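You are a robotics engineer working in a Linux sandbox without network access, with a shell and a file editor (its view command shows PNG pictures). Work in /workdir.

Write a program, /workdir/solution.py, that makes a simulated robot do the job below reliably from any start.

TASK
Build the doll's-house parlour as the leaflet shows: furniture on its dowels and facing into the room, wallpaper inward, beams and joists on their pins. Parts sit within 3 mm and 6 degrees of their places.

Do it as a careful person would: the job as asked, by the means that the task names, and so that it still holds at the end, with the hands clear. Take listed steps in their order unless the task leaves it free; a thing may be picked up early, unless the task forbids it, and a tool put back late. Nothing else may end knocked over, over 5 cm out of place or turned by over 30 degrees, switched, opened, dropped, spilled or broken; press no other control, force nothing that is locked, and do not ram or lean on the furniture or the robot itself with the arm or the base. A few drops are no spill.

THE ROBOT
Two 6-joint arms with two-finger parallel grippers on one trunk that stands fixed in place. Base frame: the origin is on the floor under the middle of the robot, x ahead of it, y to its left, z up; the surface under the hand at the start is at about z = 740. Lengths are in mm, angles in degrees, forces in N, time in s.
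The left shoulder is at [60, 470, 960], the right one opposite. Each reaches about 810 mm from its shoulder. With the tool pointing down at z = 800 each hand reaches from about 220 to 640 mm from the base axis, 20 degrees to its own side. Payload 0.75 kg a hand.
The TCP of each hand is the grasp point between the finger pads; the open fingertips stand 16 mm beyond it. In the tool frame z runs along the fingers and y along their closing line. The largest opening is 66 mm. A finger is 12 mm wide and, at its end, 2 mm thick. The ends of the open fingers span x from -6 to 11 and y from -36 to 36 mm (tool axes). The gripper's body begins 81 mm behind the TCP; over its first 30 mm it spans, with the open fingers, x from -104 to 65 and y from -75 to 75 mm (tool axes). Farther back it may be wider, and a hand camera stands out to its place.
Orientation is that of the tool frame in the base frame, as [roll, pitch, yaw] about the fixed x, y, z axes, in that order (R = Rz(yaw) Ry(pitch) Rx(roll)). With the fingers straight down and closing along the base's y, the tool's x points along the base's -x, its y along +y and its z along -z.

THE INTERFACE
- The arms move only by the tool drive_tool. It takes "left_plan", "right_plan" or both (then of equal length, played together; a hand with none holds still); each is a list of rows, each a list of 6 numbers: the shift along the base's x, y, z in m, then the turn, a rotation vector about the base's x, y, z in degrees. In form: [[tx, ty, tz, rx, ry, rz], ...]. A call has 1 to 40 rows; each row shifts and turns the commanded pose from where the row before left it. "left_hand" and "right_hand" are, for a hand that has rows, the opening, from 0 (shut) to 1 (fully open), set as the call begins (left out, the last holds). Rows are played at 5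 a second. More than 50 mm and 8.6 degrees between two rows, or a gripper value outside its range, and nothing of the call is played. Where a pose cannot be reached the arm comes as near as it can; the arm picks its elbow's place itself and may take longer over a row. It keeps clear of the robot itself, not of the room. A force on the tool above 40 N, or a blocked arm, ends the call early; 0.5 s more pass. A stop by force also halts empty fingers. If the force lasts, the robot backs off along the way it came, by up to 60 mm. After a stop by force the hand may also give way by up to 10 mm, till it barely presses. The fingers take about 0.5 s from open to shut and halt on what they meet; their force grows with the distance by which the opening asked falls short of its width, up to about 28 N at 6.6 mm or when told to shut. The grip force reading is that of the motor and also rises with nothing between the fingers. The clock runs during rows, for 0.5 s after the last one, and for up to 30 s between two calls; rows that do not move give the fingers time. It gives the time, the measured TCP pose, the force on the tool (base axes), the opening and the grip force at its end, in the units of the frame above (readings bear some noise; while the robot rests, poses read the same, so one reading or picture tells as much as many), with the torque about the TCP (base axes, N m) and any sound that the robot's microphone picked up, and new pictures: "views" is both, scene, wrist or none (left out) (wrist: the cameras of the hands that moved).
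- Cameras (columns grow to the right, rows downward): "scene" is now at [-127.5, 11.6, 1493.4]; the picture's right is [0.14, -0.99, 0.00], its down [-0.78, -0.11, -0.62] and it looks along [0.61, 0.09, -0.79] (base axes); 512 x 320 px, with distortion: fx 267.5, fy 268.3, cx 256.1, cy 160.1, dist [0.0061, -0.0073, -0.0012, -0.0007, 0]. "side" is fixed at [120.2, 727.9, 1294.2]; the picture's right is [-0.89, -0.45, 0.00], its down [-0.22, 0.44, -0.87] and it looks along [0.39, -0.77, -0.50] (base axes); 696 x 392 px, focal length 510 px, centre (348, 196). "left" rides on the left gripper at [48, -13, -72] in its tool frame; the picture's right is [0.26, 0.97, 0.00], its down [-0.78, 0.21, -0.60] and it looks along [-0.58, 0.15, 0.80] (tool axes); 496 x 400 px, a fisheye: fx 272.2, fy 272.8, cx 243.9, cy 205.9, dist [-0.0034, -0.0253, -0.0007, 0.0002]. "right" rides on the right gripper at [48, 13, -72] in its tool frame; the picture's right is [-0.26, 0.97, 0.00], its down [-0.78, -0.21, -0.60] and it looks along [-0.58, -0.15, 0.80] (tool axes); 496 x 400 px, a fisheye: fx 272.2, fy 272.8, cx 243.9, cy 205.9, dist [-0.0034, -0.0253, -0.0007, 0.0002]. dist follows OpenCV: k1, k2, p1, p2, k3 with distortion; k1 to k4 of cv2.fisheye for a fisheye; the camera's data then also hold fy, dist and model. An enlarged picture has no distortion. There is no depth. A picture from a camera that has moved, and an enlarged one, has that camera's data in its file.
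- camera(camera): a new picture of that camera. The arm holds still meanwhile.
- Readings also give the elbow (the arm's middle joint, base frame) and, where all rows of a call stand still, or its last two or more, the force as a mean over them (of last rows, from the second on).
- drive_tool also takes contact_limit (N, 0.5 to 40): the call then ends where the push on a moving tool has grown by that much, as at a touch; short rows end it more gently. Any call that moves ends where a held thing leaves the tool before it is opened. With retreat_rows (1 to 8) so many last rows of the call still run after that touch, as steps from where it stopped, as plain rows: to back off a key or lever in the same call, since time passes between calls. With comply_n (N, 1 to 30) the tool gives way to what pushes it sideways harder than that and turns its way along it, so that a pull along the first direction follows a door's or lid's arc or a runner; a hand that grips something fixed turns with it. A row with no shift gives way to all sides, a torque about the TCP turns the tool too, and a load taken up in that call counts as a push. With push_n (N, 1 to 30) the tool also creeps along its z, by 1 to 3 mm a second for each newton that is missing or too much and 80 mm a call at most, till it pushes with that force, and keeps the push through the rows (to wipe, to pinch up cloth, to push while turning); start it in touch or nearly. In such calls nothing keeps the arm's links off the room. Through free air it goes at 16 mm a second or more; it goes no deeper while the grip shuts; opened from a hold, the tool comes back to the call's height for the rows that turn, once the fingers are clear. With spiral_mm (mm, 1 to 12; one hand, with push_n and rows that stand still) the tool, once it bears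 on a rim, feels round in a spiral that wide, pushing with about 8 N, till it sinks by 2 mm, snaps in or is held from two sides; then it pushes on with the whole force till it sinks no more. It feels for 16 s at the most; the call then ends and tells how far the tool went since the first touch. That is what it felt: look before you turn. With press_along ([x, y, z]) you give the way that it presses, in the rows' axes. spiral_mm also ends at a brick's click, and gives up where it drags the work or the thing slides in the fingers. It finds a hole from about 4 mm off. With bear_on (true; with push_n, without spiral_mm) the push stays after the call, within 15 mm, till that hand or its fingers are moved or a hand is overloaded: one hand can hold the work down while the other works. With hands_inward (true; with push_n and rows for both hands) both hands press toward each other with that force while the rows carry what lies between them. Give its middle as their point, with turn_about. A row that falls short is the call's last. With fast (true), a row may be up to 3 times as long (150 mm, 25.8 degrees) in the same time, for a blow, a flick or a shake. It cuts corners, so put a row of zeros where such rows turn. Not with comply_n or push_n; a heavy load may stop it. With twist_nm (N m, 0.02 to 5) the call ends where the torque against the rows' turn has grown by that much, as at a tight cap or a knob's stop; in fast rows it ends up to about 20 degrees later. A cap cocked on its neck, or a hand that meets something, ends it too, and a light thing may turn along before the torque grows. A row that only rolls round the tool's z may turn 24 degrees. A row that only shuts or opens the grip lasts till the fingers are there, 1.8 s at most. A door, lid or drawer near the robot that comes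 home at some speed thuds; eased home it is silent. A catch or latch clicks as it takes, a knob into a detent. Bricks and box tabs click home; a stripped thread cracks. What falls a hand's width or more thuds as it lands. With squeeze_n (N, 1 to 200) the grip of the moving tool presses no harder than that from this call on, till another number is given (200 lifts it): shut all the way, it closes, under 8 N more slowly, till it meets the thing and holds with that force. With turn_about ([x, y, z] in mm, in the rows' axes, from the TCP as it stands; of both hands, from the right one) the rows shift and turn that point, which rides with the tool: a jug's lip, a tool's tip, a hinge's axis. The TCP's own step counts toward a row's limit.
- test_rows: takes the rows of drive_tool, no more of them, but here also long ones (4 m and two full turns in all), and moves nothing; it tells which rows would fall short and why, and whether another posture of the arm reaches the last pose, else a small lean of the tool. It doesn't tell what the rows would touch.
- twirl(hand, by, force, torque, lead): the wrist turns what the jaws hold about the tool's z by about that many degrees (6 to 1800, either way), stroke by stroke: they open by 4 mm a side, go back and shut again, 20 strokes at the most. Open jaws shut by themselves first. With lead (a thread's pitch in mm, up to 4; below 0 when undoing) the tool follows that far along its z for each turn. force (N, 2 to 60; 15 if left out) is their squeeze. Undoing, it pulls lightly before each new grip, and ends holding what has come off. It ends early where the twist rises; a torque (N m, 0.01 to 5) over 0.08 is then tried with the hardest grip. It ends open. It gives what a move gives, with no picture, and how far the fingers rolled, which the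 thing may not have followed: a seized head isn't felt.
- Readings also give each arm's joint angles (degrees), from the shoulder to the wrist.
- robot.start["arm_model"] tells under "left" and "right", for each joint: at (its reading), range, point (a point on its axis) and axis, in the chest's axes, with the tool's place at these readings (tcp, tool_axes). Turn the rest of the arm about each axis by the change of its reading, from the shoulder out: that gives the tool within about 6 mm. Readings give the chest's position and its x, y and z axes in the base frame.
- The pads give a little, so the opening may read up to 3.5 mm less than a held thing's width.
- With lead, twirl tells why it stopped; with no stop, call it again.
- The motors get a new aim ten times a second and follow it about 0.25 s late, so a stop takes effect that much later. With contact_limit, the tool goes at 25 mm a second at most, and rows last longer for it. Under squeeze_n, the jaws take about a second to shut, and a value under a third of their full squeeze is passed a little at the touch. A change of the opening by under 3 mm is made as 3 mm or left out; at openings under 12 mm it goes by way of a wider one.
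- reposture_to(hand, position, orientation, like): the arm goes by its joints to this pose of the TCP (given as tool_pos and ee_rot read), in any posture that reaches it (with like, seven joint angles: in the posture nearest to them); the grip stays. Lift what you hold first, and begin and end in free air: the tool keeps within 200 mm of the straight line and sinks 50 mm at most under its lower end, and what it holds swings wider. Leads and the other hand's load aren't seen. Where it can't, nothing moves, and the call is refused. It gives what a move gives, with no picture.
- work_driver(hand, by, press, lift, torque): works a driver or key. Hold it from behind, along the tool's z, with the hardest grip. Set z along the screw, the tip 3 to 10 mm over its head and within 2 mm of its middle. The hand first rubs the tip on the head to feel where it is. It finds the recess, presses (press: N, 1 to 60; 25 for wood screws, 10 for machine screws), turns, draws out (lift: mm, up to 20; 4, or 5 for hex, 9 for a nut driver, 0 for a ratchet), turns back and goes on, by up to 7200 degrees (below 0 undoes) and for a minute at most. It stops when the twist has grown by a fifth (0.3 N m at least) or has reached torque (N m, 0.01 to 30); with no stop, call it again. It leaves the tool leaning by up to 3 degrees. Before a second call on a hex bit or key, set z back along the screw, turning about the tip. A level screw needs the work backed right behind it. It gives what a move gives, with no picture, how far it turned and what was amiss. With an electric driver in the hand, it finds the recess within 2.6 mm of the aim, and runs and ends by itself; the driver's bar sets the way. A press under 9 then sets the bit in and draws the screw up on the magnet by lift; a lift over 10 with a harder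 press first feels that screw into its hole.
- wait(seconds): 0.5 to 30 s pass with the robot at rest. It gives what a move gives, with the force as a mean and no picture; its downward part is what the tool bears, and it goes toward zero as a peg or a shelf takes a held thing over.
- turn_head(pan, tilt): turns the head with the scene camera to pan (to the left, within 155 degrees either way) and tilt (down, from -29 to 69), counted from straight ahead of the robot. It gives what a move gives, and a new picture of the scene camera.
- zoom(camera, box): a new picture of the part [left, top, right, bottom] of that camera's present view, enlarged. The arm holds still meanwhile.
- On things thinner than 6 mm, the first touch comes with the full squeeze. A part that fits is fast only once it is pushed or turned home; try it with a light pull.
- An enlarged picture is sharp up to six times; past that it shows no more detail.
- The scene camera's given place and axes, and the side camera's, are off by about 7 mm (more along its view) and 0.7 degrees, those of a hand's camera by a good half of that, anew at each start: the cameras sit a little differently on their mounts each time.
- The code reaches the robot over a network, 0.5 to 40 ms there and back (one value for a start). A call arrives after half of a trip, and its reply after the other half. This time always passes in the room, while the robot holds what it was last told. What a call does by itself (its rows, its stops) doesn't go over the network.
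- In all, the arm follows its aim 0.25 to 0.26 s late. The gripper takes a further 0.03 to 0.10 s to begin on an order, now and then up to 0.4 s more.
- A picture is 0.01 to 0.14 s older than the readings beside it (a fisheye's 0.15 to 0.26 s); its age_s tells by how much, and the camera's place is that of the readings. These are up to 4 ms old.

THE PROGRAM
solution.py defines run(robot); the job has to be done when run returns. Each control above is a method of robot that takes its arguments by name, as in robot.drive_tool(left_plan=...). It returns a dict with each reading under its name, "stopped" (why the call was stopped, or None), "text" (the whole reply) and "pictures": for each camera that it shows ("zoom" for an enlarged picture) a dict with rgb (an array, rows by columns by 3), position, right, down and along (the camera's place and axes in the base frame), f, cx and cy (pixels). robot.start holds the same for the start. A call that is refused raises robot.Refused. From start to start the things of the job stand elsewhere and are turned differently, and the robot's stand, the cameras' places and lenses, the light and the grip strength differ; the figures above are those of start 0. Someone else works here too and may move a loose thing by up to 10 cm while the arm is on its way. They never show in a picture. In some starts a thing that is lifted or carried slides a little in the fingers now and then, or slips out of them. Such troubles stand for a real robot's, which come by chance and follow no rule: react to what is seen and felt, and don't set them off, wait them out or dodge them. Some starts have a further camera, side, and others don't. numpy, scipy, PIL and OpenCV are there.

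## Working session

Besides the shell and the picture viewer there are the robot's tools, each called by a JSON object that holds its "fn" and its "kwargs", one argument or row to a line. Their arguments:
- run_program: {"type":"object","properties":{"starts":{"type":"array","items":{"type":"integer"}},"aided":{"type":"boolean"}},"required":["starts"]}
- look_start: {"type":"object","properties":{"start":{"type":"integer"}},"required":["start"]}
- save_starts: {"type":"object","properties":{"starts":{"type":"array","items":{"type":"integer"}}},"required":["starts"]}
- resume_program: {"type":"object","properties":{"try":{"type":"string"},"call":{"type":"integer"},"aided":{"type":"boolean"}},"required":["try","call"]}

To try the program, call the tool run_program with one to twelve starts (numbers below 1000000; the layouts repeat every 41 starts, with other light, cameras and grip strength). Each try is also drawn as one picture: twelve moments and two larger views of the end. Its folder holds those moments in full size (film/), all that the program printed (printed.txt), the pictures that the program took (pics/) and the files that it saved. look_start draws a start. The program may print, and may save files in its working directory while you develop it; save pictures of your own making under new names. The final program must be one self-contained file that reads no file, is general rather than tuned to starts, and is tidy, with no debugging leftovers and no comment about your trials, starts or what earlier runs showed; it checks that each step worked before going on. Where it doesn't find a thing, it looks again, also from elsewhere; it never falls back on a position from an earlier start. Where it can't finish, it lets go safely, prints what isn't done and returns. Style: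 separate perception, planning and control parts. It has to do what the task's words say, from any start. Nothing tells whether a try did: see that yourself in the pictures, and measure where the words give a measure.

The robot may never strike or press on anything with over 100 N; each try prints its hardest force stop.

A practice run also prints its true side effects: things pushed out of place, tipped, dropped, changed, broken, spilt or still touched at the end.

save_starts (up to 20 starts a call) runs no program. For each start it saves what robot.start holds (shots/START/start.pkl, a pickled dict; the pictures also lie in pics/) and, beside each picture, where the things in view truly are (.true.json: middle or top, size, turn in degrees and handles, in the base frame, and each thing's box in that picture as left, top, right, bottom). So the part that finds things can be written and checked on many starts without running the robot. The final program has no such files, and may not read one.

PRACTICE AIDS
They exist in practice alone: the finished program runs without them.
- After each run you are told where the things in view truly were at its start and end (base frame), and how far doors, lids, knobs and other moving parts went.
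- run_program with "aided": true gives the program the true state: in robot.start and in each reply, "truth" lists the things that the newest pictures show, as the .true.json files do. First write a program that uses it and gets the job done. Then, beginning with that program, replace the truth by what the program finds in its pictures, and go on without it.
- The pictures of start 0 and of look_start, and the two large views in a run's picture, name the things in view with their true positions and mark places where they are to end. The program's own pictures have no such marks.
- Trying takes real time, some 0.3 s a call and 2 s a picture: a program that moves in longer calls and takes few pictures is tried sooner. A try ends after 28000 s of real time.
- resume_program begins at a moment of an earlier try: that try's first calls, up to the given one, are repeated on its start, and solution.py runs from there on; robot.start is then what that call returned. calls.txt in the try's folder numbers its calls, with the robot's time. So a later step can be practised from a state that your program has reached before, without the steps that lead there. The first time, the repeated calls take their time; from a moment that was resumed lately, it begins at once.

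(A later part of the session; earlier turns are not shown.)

{"fn": "run_program", "kwargs": {
  "starts": [0,3,4],
  "aided": true
}}

```text
start 0: the program ran to its end; ended at 190 s after 121 calls; force stops 0; side effects: none; picture: runs/011_start0/film.png
truly, at the start (base frame, mm): model fireplace middle [436.0, -81.0, 776.0], turned 46.0 degrees; model dresser middle [442.0, -399.0, 779.0], turned 26.0 degrees; model longcase clock middle [468.0, -332.0, 792.0], turned -90.0 degrees; round model table middle [380.0, -183.0, 766.0], turned -89.0 degrees; model armchair middle [444.0, -211.0, 772.0], turned -165.0 degrees; slotted corner post middle [415.0, 370.0, 819.0], turned -90.0 degrees; slotted corner post middle [415.0, 318.0, 819.0], turned -90.0 degrees; slotted corner post middle [415.0, 266.0, 819.0], turned -90.0 degrees; slotted corner post middle [415.0, 214.0, 819.0], turned -90.0 degrees; long wall panel middle [656.0, 292.0, 804.0], turned -90.0 degrees; window wall panel middle [587.0, 292.0, 804.0], turned -90.0 degrees; door wall panel middle [513.0, 292.0, 804.0], turned -90.0 degrees; long ceiling beam middle [662.0, -255.0, 767.0], turned -90.0 degrees; pale ceiling joist middle [566.0, -256.0, 762.0], turned -90.0 degrees; long ceiling beam middle [614.0, -255.0, 767.0], turned -90.0 degrees; pale ceiling joist middle [523.0, -255.0, 762.0], turned -90.0 degrees
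truly, at the end (base frame, mm): model fireplace middle [436.0, -81.0, 776.0], turned 46.0 degrees; model dresser middle [442.0, -399.0, 779.0], turned 26.0 degrees; model longcase clock middle [468.0, -332.0, 792.0], turned -90.0 degrees; round model table middle [380.0, -183.0, 766.0], turned -89.0 degrees; model armchair middle [444.0, -211.0, 772.0], turned -165.0 degrees; slotted corner post middle [415.0, 370.0, 819.0], turned -90.0 degrees; slotted corner post middle [415.0, 318.0, 819.0], turned -90.0 degrees; slotted corner post middle [415.0, 266.0, 819.0], turned -90.0 degrees; slotted corner post middle [415.0, 214.0, 819.0], turned -90.0 degrees; long wall panel middle [656.0, 292.0, 804.0], turned -90.0 degrees; window wall panel middle [587.0, 292.0, 804.0], turned -90.0 degrees; door wall panel middle [513.0, 292.0, 804.0], turned -90.0 degrees; long ceiling beam middle [662.0, -255.0, 767.0], turned -90.0 degrees; pale ceiling joist middle [566.0, -256.0, 762.0], turned -90.0 degrees; long ceiling beam middle [614.0, -255.0, 767.0], turned -90.0 degrees; pale ceiling joist middle [523.0, -255.0, 762.0], turned -90.0 degrees
 [ 0.1 -0.8 -3. ] [-0.8 -1.  -2.5 -0.3  0.3  0. ] [-0.1 -0.1 -0.3  0.1 -0.1  0.2]
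    [ 0.6 -0.6  1.7] [ 0.4 -0.8  2.1  0.1 -0.  -0.2] [ 0.8 -0.   2.3  0.1 -0.4  0. ]
    [-2.3 -1.5  4.3] [ 0.3 -1.1  7.   0.1 -0.2 -0.3] [ 1.3  0.8 -1.3  0.1 -0.  -0. ]
    [7.  2.7 0.7] [ 0.6 -0.9 -1.8 -0.1 -0.1 -0.1] [ 0.5  1.2  0.4  0.2 -0.3 -0. ]
    [-4.3  2.2  2.4] [ 0.6 -0.5 -1.4 -0.2  0.3  0.1] [ 0.1 -1.6 -1.6 -0.1 -0.1  0. ]
    [ 3.6 -1.6  0.4] [ 0.1 -1.1 -2.  -0.2  0.3  0. ] [ 1.3  0.7  0.1  0.2 -0.2 -0. ]
    [-0.7 -3.3  2.1] [-0.4 -0.7 -1.1  0.1 -0.  -0.1] [-0.1 -0.1 -0.1  0.1  0.  -0.1]
    [0.9 3.5 1.9] [-0.8  0.8 -1.8 -0.2  0.   0. ] [-1.4  0.3 -0.6  0.  -0.   0.2]
[-0.06 -0.03  0.02 -0.04  0.04 -0.02]
route 3 0.0 [ 50.  50.  60. -60.  47.  85.] [-1.8   0.37  0.16  0.27  0.21  0.02]
 look [ 1.54 -0.8  -0.76 -0.17  0.05 -0.35] 0.58 280 0.13
    [-0.4 -1.  -0.6] [ 1.   0.4  3.1  0.2 -0.3 -0.1] [-0.3 -0.5  0.4  0.   0.1 -0.2]
    [ 1.6 -1.4  2.4] [ 1.1 -1.1 -0.4 -0.2 -0.2 -0.1] [ 0.4 -1.   0.6 -0.4 -0.   0. ]
    [-3.5  1.   2.6] [-2.1  0.9 -0.6  0.   0.3  0.1] [-0.2 -0.4  0.6  0.1  0.1 -0.3]
    [ 2.2 -3.9  2.6] [ 0.4 -0.9 -1.1 -0.2  0.1 -0. ] [ 0.7 -1.1  0.2 -0.1 -0.  -0.2]
    [1.3 0.9 2.2] [ 0.4  0.7  1.6 -0.1 -0.1  0.1] [-0.1  0.4  0.1  0.3  0.  -0.2]
    [-1.4  1.7  2.1] [ 0.2  0.2 -0.3 -0.1 -0.1 -0. ] [-0.3  0.1 -0.1  0.1 -0.2  0.1]
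    [ 2.  -1.5  1.9] [-0.5 -0.3  0.9 -0.  -0.1 -0.2] [-0.4  0.3  0.5  0.1 -0.1 -0.1]
    [-2.3  2.7  2.5] [ 0.6 -0.7 -1.1 -0.1  0.1 -0. ] [ 0.6 -0.9 -0.5  0.   0.1 -0.2]
[-0.03 -0.02 -0.03  0.02 -0.02 -0.04]
route 12 0.03 [ 21.  48.  55.  63.  65. -91.] [ 0.35 -1.21 -2.51  0.07 -0.18 -0.15]
 look [ 0.34 -3.63 -1.2   0.11  0.29  0.06] 0.54 427 0.2
    [ 0.7 -4.8 -3.6] [-1.7  0.  -0.3 -0.3 -0.1  0.3] [-0.4  0.7  0.4 -0.   0.1  0.2]
    [1.6 1.7 2.4] [-0.2  0.9  0.3  0.1  0.2 -0. ] [-0.4  0.6  0.5 -0.   0.1  0.1]
    [ 1.1 -1.1  2.5] [-0.2  0.7  1.8  0.1  0.1 -0. ] [-0.1  0.3 -0.7 -0.1  0.1 -0.1]
    [-3.7  0.9  1.3] [-1.6 -0.1 -0.6 -0.1  0.2  0.1] [ 0.2  0.4  0.7  0.  -0.1 -0. ]
    [-0.7  1.4  2.7] [-0.2  0.2 -1.5 -0.2  0.1  0. ] [ 0.3  0.1  0.3 -0.1 -0.1  0.1]
    [ 0.2 -2.3  2.3] [ 0.8  0.1  3.2 -0.1 -0.3  0. ] [-0.5  0.2  1.8  0.2  0.   0.1]
    [-0.6  0.2  3.8] [-0.1  0.2 -0.7 -0.1  0.2  0.1] [ 1.6  0.2 -0.  -0.1 -0.2 -0.2]
    [4.9 1.7 2. ] [-0.2  0.4 -0.6 -0.   0.2  0.1] [ 0.8  0.4  0.2  0.1  0.1 -0.2]
[-0.06  0.03  0.03 -0.02 -0.   -0.01]
route 11 0.0 [ -2. -17. 111.   0.  85.  -2.] [-0.83  1.16  0.8  -0.03  0.2   0.08]

start 3: the program ran to its end; ended at 194 s after 121 calls; force stops 0; side effects: none; picture: runs/011_start3/film.png
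truly, at the start (base frame, mm): model fireplace middle [310.0, -231.0, 776.0], turned 38.0 degrees; model dresser middle [426.0, -526.0, 789.0], turned -2.0 degrees; model longcase clock middle [368.0, -482.0, 792.0], turned -90.0 degrees; round model table middle [280.0, -145.0, 766.0], turned -117.0 degrees; model armchair middle [342.0, -546.0, 768.0], turned -108.0 degrees; slotted corner post middle [315.0, 220.0, 819.0], turned -90.0 degrees; slotted corner post middle [315.0, 168.0, 819.0], turned -90.0 degrees; slotted corner post middle [315.0, 116.0, 819.0], turned -90.0 degrees; slotted corner post middle [315.0, 64.0, 819.0], turned -90.0 degrees; long wall panel middle [556.0, 142.0, 804.0], turned -90.0 degrees; window wall panel middle [487.0, 142.0, 804.0], turned -90.0 degrees; door wall panel middle [413.0, 142.0, 804.0], turned -90.0 degrees; long ceiling beam middle [562.0, -405.0, 767.0], turned -90.0 degrees; pale ceiling joist middle [466.0, -406.0, 762.0], turned -90.0 degrees; long ceiling beam middle [514.0, -405.0, 767.0], turned -90.0 degrees; pale ceiling joist middle [423.0, -405.0, 762.0], turned -90.0 degrees
truly, at the end (base frame, mm): model fireplace middle [310.0, -231.0, 776.0], turned 38.0 degrees; model dresser middle [426.0, -526.0, 789.0], turned -2.0 degrees; model longcase clock middle [368.0, -482.0, 792.0], turned -90.0 degrees; round model table middle [280.0, -145.0, 766.0], turned -117.0 degrees; model armchair middle [342.0, -546.0, 768.0], turned -108.0 degrees; slotted corner post middle [315.0, 220.0, 819.0], turned -90.0 degrees; slotted corner post middle [315.0, 168.0, 819.0], turned -90.0 degrees; slotted corner post middle [315.0, 116.0, 819.0], turned -90.0 degrees; slotted corner post middle [315.0,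 64.0, 819.0], turned -90.0 degrees; long wall panel middle [556.0, 142.0, 804.0], turned -90.0 degrees; window wall panel middle [487.0, 142.0, 804.0], turned -90.0 degrees; door wall panel middle [413.0, 142.0, 804.0], turned -90.0 degrees; long ceiling beam middle [562.0, -405.0, 767.0], turned -90.0 degrees; pale ceiling joist middle [466.0, -406.0, 762.0], turned -90.0 degrees; long ceiling beam middle [514.0, -405.0, 767.0], turned -90.0 degrees; pale ceiling joist middle [423.0, -405.0, 762.0], turned -90.0 degrees
 [-1.3 -1.2 -1.9] [-1.3 -0.6 -1.6 -0.1  0.3 -0.2] [ 0.5  1.3  0.2  0.4 -0.1  0.1]
    [1.3 0.8 2.2] [-0.3 -0.1 -0.3 -0.   0.  -0. ] [ 0.7  0.7  0.6  0.2 -0.2 -0. ]
    [-2.4 -0.8  2.6] [ 0.2  0.2 -1.2 -0.1  0.1 -0.1] [ 1.1  0.1 -1.1  0.2 -0.  -0.2]
    [6.8 2.  0.9] [ 0.7  0.3 -0.3  0.1 -0.1  0.2] [ 0.3 -0.7 -0.2 -0.2  0.   0.1]
    [-4.5  0.3  1.8] [-0.   1.   0.5 -0.1  0.1  0.1] [ 0.1  1.1 -0.   0.1 -0.   0.1]
    [3.6 1.1 2. ] [ 1.2  1.  -0.7 -0.   0.1  0.2] [ 0.4  0.4 -1.1 -0.   0.1  0.2]
    [-1.6 -3.6  0.9] [-0.3 -0.9 -0.6 -0.1  0.1  0.1] [ 1.   1.3  1.4  0.1 -0.3  0.1]
    [2.  4.8 3.4] [-0.7  1.5 -1.2 -0.   0.1 -0.1] [-1.2 -0.6 -1.   0.1  0.  -0.2]
[-0.06  0.03  0.14  0.11  0.01  0.07]
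route 3 0.0 [ 46.  20. 115. -89.  37. 121.] [-1.27  2.14  0.9   0.3   0.1   0.14]
 look [-1.05 -0.18 -1.86 -0.3   0.58  0.23] 0.62 308 0.17
    [-2.4  2.3 -1.7] [ 1.4 -0.9  1.5 -0.1 -0.5 -0.3] [ 0.2  0.7 -0.1  0.1  0.1  0.2]
    [ 2.1 -0.2  1.9] [ 1.5 -1.5 -1.3 -0.1  0.1 -0.1] [ 0.4 -1.3 -0.3  0.   0.2 -0.3]
    [-3.5  0.7  1.7] [ 1.2 -1.5 -0.2  0.   0.  -0. ] [ 0.3 -0.3  0.3 -0.1 -0.1 -0. ]
    [ 2.7 -3.8  2.3] [-0.1 -0.6 -0.2 -0.   0.1 -0.1] [ 1.3  0.6  1.9 -0.  -0.3  0. ]
    [2.  2.5 3.9] [-0.6 -0.4 -1.5  0.   0.3 -0.2] [ 0.   0.2  0.5  0.2  0.  -0.1]
    [-1.3  1.5  2.5] [-0.2 -0.8  1.4 -0.   0.  -0.2] [-0.1 -0.1 -0.5 -0.2  0.1  0. ]
    [ 2.3 -1.7  1.5] [ 1.  -0.7  1.4  0.1 -0.1 -0.1] [ 0.3  0.   0.5 -0.1 -0.   0.1]
    [-1.6  2.4  2.5] [-0.3  0.4  0.   0.2  0.1 -0.2] [-0.9 -1.4 -1.5  0.2  0.3 -0.2]
[-0.09  0.03  0.14  0.11 -0.11  0.08]
route 15 0.1 [   6.   22.  101.   67.   70. -117.] [-0.68  0.61  0.38  0.25 -0.03 -0.01]
 look [ 6.09 -2.09 -0.62  0.23 -0.22 -0.77] 0.54 424 0.25
    [ 6.4 -1.7  0.2] [-0.3 -0.1 -0.7 -0.   0.1  0.2] [-0.2  0.2 -0.   0.2  0.1  0.1]
    [1.7 1.3 2. ] [ 0.1 -0.9 -0.1  0.  -0.1 -0. ] [ 0.4 -0.8  0.2  0.  -0.  -0.1]
    [ 1.8 -2.5  2.2] [ 0.3 -0.1 -0.1 -0.  -0.2 -0. ] [-0.4  0.1  0.3  0.1  0.   0.1]
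    [-4.   0.8  2.3] [-0.2  0.6 -1.3  0.   0.2  0.2] [-0.1 -0.3  0.3 -0.  -0.1 -0. ]
    [-1.   0.7  2.3] [-0.3 -0.4  0.7  0.1 -0.   0.1] [ 0.2 -0.4  0.4  0.1 -0.  -0.1]
    [ 0.1 -2.8  2.4] [ 0.5  0.4  1.1  0.1 -0.  -0.2] [-0.7 -0.1 -0.5 -0.2  0.1  0.2]
    [-0.8 -0.1  1.5] [ 0.1  0.  -0.2 -0.2  0.  -0.1] [-0.1  0.1 -0.9 -0.2  0.1  0.1]
    [3.2 1.6 1.1] [-0.3  0.8  1.6  0.1 -0.1  0. ] [ 0.  -0.7 -0.9  0.1  0.1 -0. ]
[-0.09  0.    0.13  0.02 -0.12  0.02]
route 8 0.01 [ -2. -17. 111.   0.  85.  -2.] [ 0.52 -0.82 -0.42 -0.15  0.21 -0.02]

start 4: the program ran to its end; ended at 194 s after 121 calls; force stops 0; side effects: none; picture: runs/011_start4/film.png
truly, at the start (base frame, mm): model fireplace middle [381.0, -15.0, 776.0], turned -85.0 degrees; model dresser middle [477.0, -230.0, 789.0], turned -84.0 degrees; model longcase clock middle [468.0, -332.0, 792.0], turned -90.0 degrees; round model table middle [409.0, -112.0, 766.0], turned 142.0 degrees; model armchair middle [471.0, -411.0, 762.0], turned 62.0 degrees; slotted corner post middle [415.0, 370.0, 819.0], turned -90.0 degrees; slotted corner post middle [415.0, 318.0, 819.0], turned -90.0 degrees; slotted corner post middle [415.0, 266.0, 819.0], turned -90.0 degrees; slotted corner post middle [415.0, 214.0, 819.0], turned -90.0 degrees; long wall panel middle [656.0, 292.0, 804.0], turned -90.0 degrees; window wall panel middle [587.0, 292.0, 804.0], turned -90.0 degrees; door wall panel middle [513.0, 292.0, 804.0], turned -90.0 degrees; long ceiling beam middle [662.0, -255.0, 767.0], turned -90.0 degrees; pale ceiling joist middle [566.0, -256.0, 762.0], turned -90.0 degrees; long ceiling beam middle [614.0, -255.0, 767.0], turned -90.0 degrees; pale ceiling joist middle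 [524.0, -255.0, 762.0], turned -90.0 degrees
truly, at the end (base frame, mm): model fireplace middle [381.0, -15.0, 776.0], turned -85.0 degrees; model dresser middle [477.0, -230.0, 789.0], turned -84.0 degrees; model longcase clock middle [468.0, -332.0, 792.0], turned -90.0 degrees; round model table middle [409.0, -112.0, 766.0], turned 142.0 degrees; model armchair middle [471.0, -411.0, 762.0], turned 62.0 degrees; slotted corner post middle [415.0, 370.0, 819.0], turned -90.0 degrees; slotted corner post middle [415.0, 318.0, 819.0], turned -90.0 degrees; slotted corner post middle [415.0, 266.0, 819.0], turned -90.0 degrees; slotted corner post middle [415.0, 214.0, 819.0], turned -90.0 degrees; long wall panel middle [656.0, 292.0, 804.0], turned -90.0 degrees; window wall panel middle [587.0, 292.0, 804.0], turned -90.0 degrees; door wall panel middle [513.0, 292.0, 804.0], turned -90.0 degrees; long ceiling beam middle [662.0, -255.0, 767.0], turned -90.0 degrees; pale ceiling joist middle [566.0, -256.0, 762.0], turned -90.0 degrees; long ceiling beam middle [614.0, -255.0, 767.0], turned -90.0 degrees; pale ceiling joist middle [524.0, -255.0, 762.0], turned -90.0 degrees
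   [ 0.3 -0.8  2.8] [ 0.8  0.1 -0.1  0.1 -0.1 -0. ] [ 0.8  0.1 -0.   0.1 -0.1  0. ]
    [ 1.6 -0.4  2. ] [ 1.7 -0.5  1.1  0.1 -0.2 -0.1] [ 1.6 -0.1  1.   0.2 -0.1  0.1]
    [-1.6 -1.6  3. ] [ 1.3  0.8  1.3  0.  -0.   0. ] [ 1.7  1.8  0.3  0.3 -0.2  0.2]
    [7.3 3.7 2.3] [ 1.3 -1.7 -3.2 -0.1  0.3 -0.1] [ 0.3 -1.5 -1.7 -0.3  0.1 -0.1]
    [-4.5 -0.5  0.3] [-0.3  0.4 -0.5  0.1 -0.2 -0.1] [-1.8 -1.  -1.  -0.3  0.3 -0.2]
    [ 1.7 -0.9  1. ] [-0.6 -1.7 -2.3 -0.2  0.3  0.1] [0.8 0.2 2.7 0.1 0.  0. ]
    [-1.2 -3.8  4.7] [-0.9  1.5  0.8  0.   0.1  0.1] [ 0.8  1.8  1.1  0.3 -0.3  0.2]
    [1.8 5.4 3.1] [ 0.8 -0.3 -0.8  0.   0.  -0. ] [-0.7  0.1 -0.6 -0.2  0.1  0.1]
[-0.09 -0.06  0.08  0.02 -0.12  0.1 ]
route 3 0.0 [ 50.  52.  56. -59.  47.  82.] [-0.37  1.03 -3.87 -0.47  0.25  0.46]
 look [-0.09 -0.13 -2.21 -0.24 -0.02 -0.18] 0.62 321 0.08
    [-0.5  0.6 -6. ] [ 0.2 -2.   2.6  0.5 -0.  -0.5] [ 0.7 -1.8  3.9  0.1 -0.3 -0.1]
    [ 2.6 -2.7  5.9] [ 0.6 -0.1  4.  -0.  -0.4 -0.1] [-0.5 -0.   0.8 -0.1  0.   0.2]
    [-4.3  2.   2.8] [ 2.1 -3.1  3.4  0.1  0.  -0.5] [-0.   0.5  1.4  0.1 -0.1  0. ]
    [ 2.3 -3.   3.4] [-1.1  0.5  0.4  0.2 -0.  -0.1] [-0.7  0.5  0.8  0.  -0.1  0.1]
    [-0.1  2.5  2.8] [ 0.1 -0.  -1.1  0.3  0.  -0. ] [-0.2 -0.1 -1.  -0.   0.1  0.1]
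    [-1.6  1.1  1. ] [ 1.1 -0.6  2.1  0.3 -0.2 -0.2] [ 0.5 -1.3  1.4 -0.5  0.1  0.1]
    [ 2.8 -3.   3.4] [ 1.2 -1.1  0.   0.   0.   0.1] [ 0.4 -0.5  0.5 -0.1  0.  -0. ]
    [-1.4  1.9  2.5] [-2.4 -0.3 -2.8 -0.4  0.1  0.2] [-1.9 -0.4 -2.  -0.2  0.2  0.1]
[-0.09 -0.08  0.08 -0.   -0.12  0.08]
route 12 0.04 [ 21.  51.  50.  62.  67. -89.] [ 3.25 -0.52  1.75  0.05  0.13 -0.51]
 look [ 5.75 -5.41 -4.07  0.13 -0.45 -0.05] 0.55 430 0.44
    [ 8.9 -6.  -1.9] [-0.8  3.4 -2.4  0.1 -0.   0.6] [-0.6  0.1  4.3  0.3 -0.4  0.2]
    [1.3 1.2 6.3] [-1.4 -0.2  1.8  0.1 -0.1  0.4] [ 0.5 -0.4  1.6 -0.  -0.3 -0.1]
    [ 2.  -2.1  3.6] [-0.4 -0.3 -0.6  0.1  0.1  0.2] [-0.2 -0.2  3.6 -0.   0.  -0.2]
    [-3.7  0.5  5.6] [-0.8  1.   0.5  0.   0.1 -0. ] [-0.5  0.6  0.9  0.   0.  -0. ]
    [-1.4  1.6  2.9] [ 1.   0.2  1.7  0.1 -0.4  0.1] [ 0.3 -0.3 -0.1 -0.1 -0.1  0.1]
    [ 0.2 -2.7  1.9] [-0.3 -0.9  1.9 -0.1 -0.2  0.1] [-0.7 -0.9  1.9 -0.1 -0.2  0.2]
    [-0.8 -0.9  3.9] [-0.3 -0.5  1.9 -0.  -0.1  0.1] [-0.6 -0.   2.1  0.1  0.3  0.1]
    [2.7 1.4 4.1] [ 0.6 -0.4 -2.5 -0.2  0.1 -0.3] [ 1.   0.1  1.2  0.1  0.  -0.2]
[-0.09 -0.05  0.24  0.02 -0.04  0.1 ]
route 12 0.0 [ -2. -17. 111.   0.  85.  -2.] [-0.36 -1.13 -2.01 -0.07  0.32 -0.15]
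```

```bash
cd /workdir; ls; ls src dev runs; wc -l src/*.py; cat build.sh; cat src/00_head.py src/10_models.py
```

```text
build.sh
dev
pics
runs
shots
solution.py
src
start0
v
dev:
P.json
a1.py
a2.py
a3.py
a4.py
a5.py
a6.py
ba.pkl
ba.py
base.py
e2.py
e3.py
e4.py
e5.py
e6.py
f1.py
f2.py
f3.py
f4.py
lf.py
lf2.py
lib.py
mont.py
pm.py
r1.py
t2.py
t3.py
truth.py
util.py
x1.py

runs:
002_start1
004_start0
005_start0
006_start0
007_start0
008_start0
009_start0
010_start0
011_start0
011_start3
011_start4

src:
00_head.py
10_models.py
15_arm.py
20_vision.py
22_reckon.py
24_kit.py
30_paths.py
40_hand.py
  172 src/00_head.py
  163 src/10_models.py
   98 src/15_arm.py
  297 src/20_vision.py
   79 src/22_reckon.py
   33 src/24_kit.py
  140 src/30_paths.py
  109 src/40_hand.py
 1091 total
#!/bin/sh
# build.sh [dev files]: concatenate the sources (and dev add-ons) into solution.py
cd /workdir; cat src/*.py "$@" > solution.py
"""Build the doll's-house parlour with two arms.

The file has four parts: geometry and models, perception, planning and control.
Lengths are in mm and angles in degrees; a pose is a 4 x 4 matrix.
"""
import itertools

import cv2
import numpy as np
from scipy.ndimage import gaussian_filter1d, maximum_filter1d
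from scipy.spatial import ConvexHull
from scipy.spatial.transform import Rotation

# ======================================================================================
# Geometry
# ======================================================================================

X, Y, Z = np.eye(3)


def unit(v):
    v = np.asarray(v, float)
    return v / np.maximum(np.linalg.norm(v, axis=-1, keepdims=True), 1e-12)


def turn(vector):
    """Rotation matrix of a rotation vector in degrees."""
    return cv2.Rodrigues(np.radians(np.asarray(vector, float)))[0]


def turn_vector(matrix):
    return Rotation.from_matrix(matrix[:3, :3]).as_rotvec(degrees=True)


def pose(position=(0, 0, 0), rotation=None):
    T = np.eye(4)
    T[:3, 3] = position
    if rotation is not None:
        T[:3, :3] = rotation
    return T


def upright(x, y, z, yaw):
    return pose((x, y, z), turn(yaw * Z))


def inverse(T):
    return pose(-T[:3, :3].T @ T[:3, 3], T[:3, :3].T)


def apply(T, points):
    return np.asarray(points, float) @ T[:3, :3].T + T[:3, 3]


def shifted(T, by):
    return pose(T[:3, 3] + by, T[:3, :3])


def motion(twist, pivot):
    """The rigid motion that turns by twist[3:] about pivot and shifts by twist[:3]."""
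    R = turn(twist[3:])
    return pose(pivot + twist[:3] - R @ pivot, R)


def twist_of(M, pivot):
    return np.r_[apply(M, pivot) - pivot, turn_vector(M)]


def gap(A, B):
    """Shift and turn, in the outer frame, that lead from pose A to pose B."""
    return np.r_[B[:3, 3] - A[:3, 3], turn_vector(B[:3, :3] @ A[:3, :3].T)]


def blend(A, B, share):
    step = gap(A, B) * share
    return pose(A[:3, 3] + step[:3], turn(step[3:]) @ A[:3, :3])


def yaw_of(T):
    return np.degrees(np.arctan2(T[1, 0], T[0, 0]))


def lean_of(T):
    return np.degrees(np.arccos(np.clip(T[2, 2], -1, 1)))


def wrap(angle):
    return (angle + 180) % 360 - 180


class Solid:
    """A convex piece of one colour. Trust says how well its edges match the real thing."""

    def __init__(self, points, colour, trust=1.0):
        self.points, self.colour, self.trust = np.asarray(points, float), colour, trust


def box(xs, ys, zs, colour, trust=1.0):
    return Solid(list(itertools.product(xs, ys, zs)), colour, trust)


def lathe(x, y, profile, colour, trust=1.0, sides=12):
    """A round piece about an upright axis; profile lists (radius, height)."""
    a = np.arange(sides) * 2 * np.pi / sides
    grow = 2 / (1 + np.cos(np.pi / sides))
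    return Solid([(x + grow * r * np.cos(t), y + grow * r * np.sin(t), z)
                  for r, z in profile for t in a], colour, trust)


def moved(solid, T):
    return Solid(apply(T, solid.points), solid.colour, solid.trust)


class Shape:
    """Convex solids and printed lines, laid out for ray casting and edge sampling."""

    def __init__(self, solids, lines=()):
        self.solids, self.lines = solids, np.array(lines, float).reshape(-1, 2, 3)
        self.points = np.vstack([s.points for s in solids])
        planes, owner, edges, first = [], [], [], 0
        for index, solid in enumerate(solids):
            hull = ConvexHull(solid.points)
            alike = np.abs(hull.equations[:, None] - hull.equations).max(-1) < 1e-5
            kept, face = np.unique(alike.argmax(1), return_inverse=True)
            for a, neighbours in enumerate(hull.neighbors):
                for k, b in enumerate(neighbours):
                    if face[a] < face[b]:
                        ends = np.delete(hull.simplices[a], k) + first
                        edges.append((*ends, face[a] + len(owner), face[b] + len(owner)))
            planes.append(hull.equations[kept])
            owner += [index] * len(kept)
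            first += len(solid.points)
        self.planes, self.owner, self.edges = np.vstack(planes), np.array(owner), np.array(edges)
        normals = self.planes[:, :3]
        self.creased = (normals[self.edges[:, 2]] * normals[self.edges[:, 3]]).sum(1) < 0.6
        self.colours = np.array([solids[i].colour for i in owner], float)
        self.trust = np.array([solids[i].trust for i in owner])
        self.low, self.high = self.points.min(0), self.points.max(0)
        self.middle = (self.low + self.high) / 2
        self.radius = np.linalg.norm(self.points - self.middle, axis=1).max()

    def cast(self, origin, rays):
        """For rays from one origin: one over the distance to the first hit (0: none), and its face."""
        height = self.planes[:, :3] @ origin + self.planes[:, 3]
        height[np.abs(height) < 1e-6] = 1e-6
        outside = np.bincount(self.owner, height > 0) > 0
        front = np.flatnonzero(height > 0)
        back = np.flatnonzero((height < 0) & outside[self.owner])
        if not len(front):
            return np.zeros(len(rays)), np.zeros(len(rays), int)
        slopes = (-self.planes[:, :3] / height[:, None]).astype(np.float32)
        rays = rays.T.astype(np.float32)
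        entries = slopes[front] @ rays
        starts = np.flatnonzero(np.diff(self.owner[front], prepend=-1))
        enter = np.minimum.reduceat(entries, starts)
        leave = np.maximum.reduceat(slopes[back] @ rays,
                                    np.flatnonzero(np.diff(self.owner[back], prepend=-1)))
        enter[(enter <= leave) | (enter < 0)] = 0
        solid = np.flatnonzero(outside)[enter.argmax(0)]
        entries[self.owner[front][:, None] != solid] = np.inf
        return enter.max(0), front[entries.argmin(0)]


class Body:
    """A shape at a pose."""

    def __init__(self, name, shape, at=None):
        self.name, self.shape, self.pose = name, shape, np.eye(4) if at is None else at

    @property
    def middle(self):
        return apply(self.pose, self.shape.middle)


# ======================================================================================
# Models. The kit frame has its origin under the middle of the parlour floor, on the mat,
# with x to the back of the room and y to its left. A part's own frame has x along its
# long side and its front towards -y, with the origin in the middle of its foot.
# ======================================================================================

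GREEN, BENCH, PINE, OAK, DARK = (98, 128, 108), (205, 165, 110), (190, 140, 88), (200, 145, 75), (68, 54, 50)
RUG, CREAM, BLACK, DOWEL, WALNUT = (165, 52, 52), (225, 195, 135), (24, 22, 20), (205, 170, 115), (92, 56, 38)
PALE, STONE, BLUE, DEAL, RUBBER = (230, 195, 135), (205, 200, 190), (62, 78, 135), (195, 150, 90), (30, 27, 25)

FLOOR_TOP, BENCH_TOP = 18.0, -10.0
MAT_X, MAT_Y = (-190.0, 130.0), (-400.0, 400.0)
SOCKETS = [(x, y) for x in (65, -65) for y in (100, -100)]
POST_HEIGHT, WALL_HEIGHT, BEAM_HEIGHT = 110.0, 108.0, 9.5


def both(size):
    return np.array([-size, size], float)


def peg(x, y, z, radius, height, trust):
    return lathe(x, y, [(radius, z), (radius, z + height - 1.3), (radius - 0.9, z + height)], DOWEL, trust)


def patch(x, y, z, radius, colour):
    return lathe(x, y, [(radius, z), (radius, z + 0.05)], colour, 0.4)


def dial(x, y, z, radius, colour):
    return moved(patch(0, 0, 0, radius, colour), pose((x, y, z), turn(90 * X)))


def cushion(xs, ys, zs, bevel=1.5):
    spans = [(min(s), max(s)) for s in (xs, ys, zs)]
    points = [p for k in range(3) for p in itertools.product(
        *[(low, high) if j == k else (low + bevel, high - bevel) for j, (low, high) in enumerate(spans)])]
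    return Solid(points, BLUE, 0.6)


def mat_shape():
    lines = [[(x, MAT_Y[0], 0), (x, MAT_Y[1], 0)] for x in 50 * np.arange(-3, 4) - 30.55]
    lines += [[(MAT_X[0], y, 0), (MAT_X[1], y, 0)] for y in 50 * np.arange(-7, 8) - 0.42]
    return Shape([box((-190, 129.2), both(399.85), (-0.05, 0), GREEN),
                  box((-189.99, 129.19), both(399.84), (BENCH_TOP, -0.02), (150, 95, 50)),
                  box((-240, 420), both(640), (-40, BENCH_TOP), BENCH, 1e-9)], lines)


DOWELS = [(52, 74), (52, 48), (52, 18), (52, -18), (53, -63), (-18, 32), (-8.84, -34.63), (-19.16, -49.37)]


def floor_shape():
    top = FLOOR_TOP - 0.15
    solids = [box(both(83.1), both(118), (0, top), DARK), box(both(83.11), both(94.75), (top - 0.01, top + 0.02), OAK),
              box((-59.9, 19.8), (-76, 68.5), (top, top + 0.04), CREAM, 0.3),
              box((-58, 17.9), (-74.1, 66.6), (top, top + 0.06), RUG)]
    solids += [box(x + both(5.2), y + both(5.2), (top, top + 0.03), BLACK, 0.5) for x, y in SOCKETS]
    solids += [peg(x, y, top, 2.45, 6.6, 0.5) for x, y in DOWELS]
    for side in (-1, 1):
        solids += [box(side * np.array([84.1, 92]), both(60), (0, 7.5), PINE),
                   box(both(50), side * np.array([119, 127]), (0, 7.5), PINE)]
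    border = [(x, y, top + 0.06) for x, y in ((-49.6, -65.7), (9.5, -65.7), (9.5, 58.2), (-49.6, 58.2))]
    return Shape(solids, [(border[k], border[k - 1]) for k in range(4)])


def wall_rack_shape():
    solids = []
    for x, side in itertools.product((-45.1, 24.8, 94.8), (-1, 1)):
        xs = x + side * np.array([3, 9.9])
        solids.append(box(xs, 272 + both(55.8), (0, 5.3), PINE))
        solids += [box(xs, 272 + end + both(3.8), (5.3, 17.3), PINE) for end in (-50, 50)]
    return Shape(solids)


FIXTURES = [Body("mat", mat_shape()), Body("floor", floor_shape()), Body("wall rack", wall_rack_shape()),
            Body("post rack", Shape([box(-145 + both(16), 272 + both(96), (0, 14), PINE)])),
            Body("rails", Shape([box((-45, 113.9), y + both(3.9), (0, 7.8), PINE) for y in (-330, -220.3)]))]


def fireplace_shape():
    return Shape([box(both(28), both(8.95), (0, 8.2), STONE), box(both(28), both(8.95), (48.2, 51.8), STONE),
                  box(both(26), (-4.9, 8.94), (38.2, 48.2), STONE), box(both(16), (6.4, 8.93), (8.2, 38.2), (35, 32, 30))]
                 + [box((16 * s, 26 * s), (-4.9, 8.94), (8.2, 38.2), STONE) for s in (-1, 1)])


def dresser_shape():
    return Shape([box(both(23), both(8.9), (0, 36.1), DEAL), box(both(23), (-1.8, 8.9), (36.1, 76.2), DEAL),
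                  box(both(23), (-4.85, 8.9), (76.2, 78.9), DEAL),
                  box(both(22.9), (-1.82, -1.8), (36.1, 76.2), (150, 100, 45), 0.3)]
                 + [dial(x, -1.82, z, 5, (215, 195, 160)) for x in (-14.5, 0, 14.5) for z in (47.5, 66)])


def clock_shape():
    return Shape([box(both(10.9), both(7.8), (0, 7.8), WALNUT), box(both(9.9), both(6.6), (7.8, 22), WALNUT),
                  box(both(7.4), (-5.2, 6.2), (22, 64.4), WALNUT), box(both(9.9), both(6.8), (64.4, 84.9), WALNUT),
                  dial(0, -6.8, 74.5, 7.6, (215, 195, 150))])


def armchair_shape():
    return Shape([box(both(16.85), both(15.85), (0, 9.2), WALNUT), cushion(both(11), (-15.75, 9.2), (7.7, 18.6)),
                  cushion(both(16.8), (9.2, 15.8), (7.7, 43.85))]
                 + [cushion((11 * s, 16.8 * s), (-15.75, 9.2), (7.7, 27.9)) for s in (-1, 1)])


def table_shape():
    return Shape([lathe(0, 0, [(13.65, 0), (13.65, 7.9)], WALNUT, sides=24), lathe(0, 0, [(5.6, 7.9), (5.6, 26)], WALNUT),
                  lathe(0, 0, [(20.95, 26), (20.95, 33)], (120, 72, 48), sides=24)])


def post_shape():
    corners = [box((2.8 * a, 8.75 * a), (2.8 * b, 8.75 * b), (0, POST_HEIGHT + 0.01), WALNUT) for a in (-1, 1) for b in (-1, 1)]
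    return Shape(corners + [box(both(4.85), both(4.85), (0, POST_HEIGHT), WALNUT, 0.3), peg(0, 0, POST_HEIGHT, 3, 11, 1),
                            box(both(4.8), both(4.8), (-11, 0), DOWEL)])


def wall_shape(half, paper, fittings):
    """A papered panel; fittings lists (half width, heights, how far proud, colour, trust)."""
    return Shape([box(both(half), both(2), (0, 107.6), (220, 185, 125)),
                  box(both(half + 0.01), (-2.02, -2), (32.9, 107.61), paper),
                  box(both(half + 0.01), (-2.02, -2), (-0.01, 32.9), (200, 190, 165))]
                 + [box(both(w), (-2 - proud, -2), zs, colour, trust) for w, zs, proud, colour, trust in fittings])


def beam_shape():
    return Shape([box(both(108.8), both(9), (0, BEAM_HEIGHT), (110, 64, 44))]
                 + [peg(x, 0, BEAM_HEIGHT, 2.35, 9.4, 0.6) for x in both(36)]
                 + [patch(x, 0, BEAM_HEIGHT, 3.6, (35, 22, 18)) for x in both(100)])


def joist_shape():
    return Shape([box(both(74), both(6.5), (0, 8.7), PALE)] + [patch(x, 0, 8.7, 2.95, (85, 60, 35)) for x in both(65)])


SHAPES = {
    "fireplace": fireplace_shape(), "dresser": dresser_shape(), "clock": clock_shape(),
    "armchair": armchair_shape(), "table": table_shape(), "post": post_shape(),
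    "long wall": wall_shape(94.35, (190, 160, 65), [(17.8, (61.9, 87.6), 1.5, (170, 125, 35), 0.5),
                                                    (15.3, (64.4, 85.1), 1.52, (125, 150, 135), 0.4)]),
    "door wall": wall_shape(59.25, (160, 95, 85), [(18.8, (0.1, 82.5), 0.5, (95, 62, 30), 1)]),
    "window wall": wall_shape(59.25, (105, 135, 80), [(21.9, (34.2, 89.8), 1.5, (205, 200, 185), 1),
                                                      (18.9, (37.7, 86.3), 1.52, (120, 150, 165), 0.4)]),
    "beam": beam_shape(), "joist": joist_shape()}


def slab(z, xs, ys):
    return [(x, y, z) for x in xs for y in ys]


def finger_shape(side, trust, grow=0.0):
    """One finger in the tool frame, with the hand shut."""
    wider = both(grow)
    tip = slab(16 + grow, wider + (-1.1, 8.9), wider + (-0.1, 1.4))
    knuckle = slab(-34, wider + (-18.7, 18.7), wider + (4.7, 23.4))
    root = (slab(-34.01, wider + (-19.7, 20.7), wider + (4.2, 25)) + slab(-46, wider + (-27, 30), wider + (4, 27))
            + slab(-56, wider + (-27, 30), wider + (4.5, 27)) + slab(-78, (-20, 20), wider + (5, 28)))
    return Shape([Solid(np.array(tip + knuckle) * (1, side, 1), RUBBER, trust),
                  Solid(np.array(root) * (1, side, 1), RUBBER, 0)])


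FINGERS = {side: finger_shape(side, 1) for side in (-1, 1)}
FINGER_MASKS = {side: finger_shape(side, 0, 1.2) for side in (-1, 1)}
FULL_OPENING = 66.0
```

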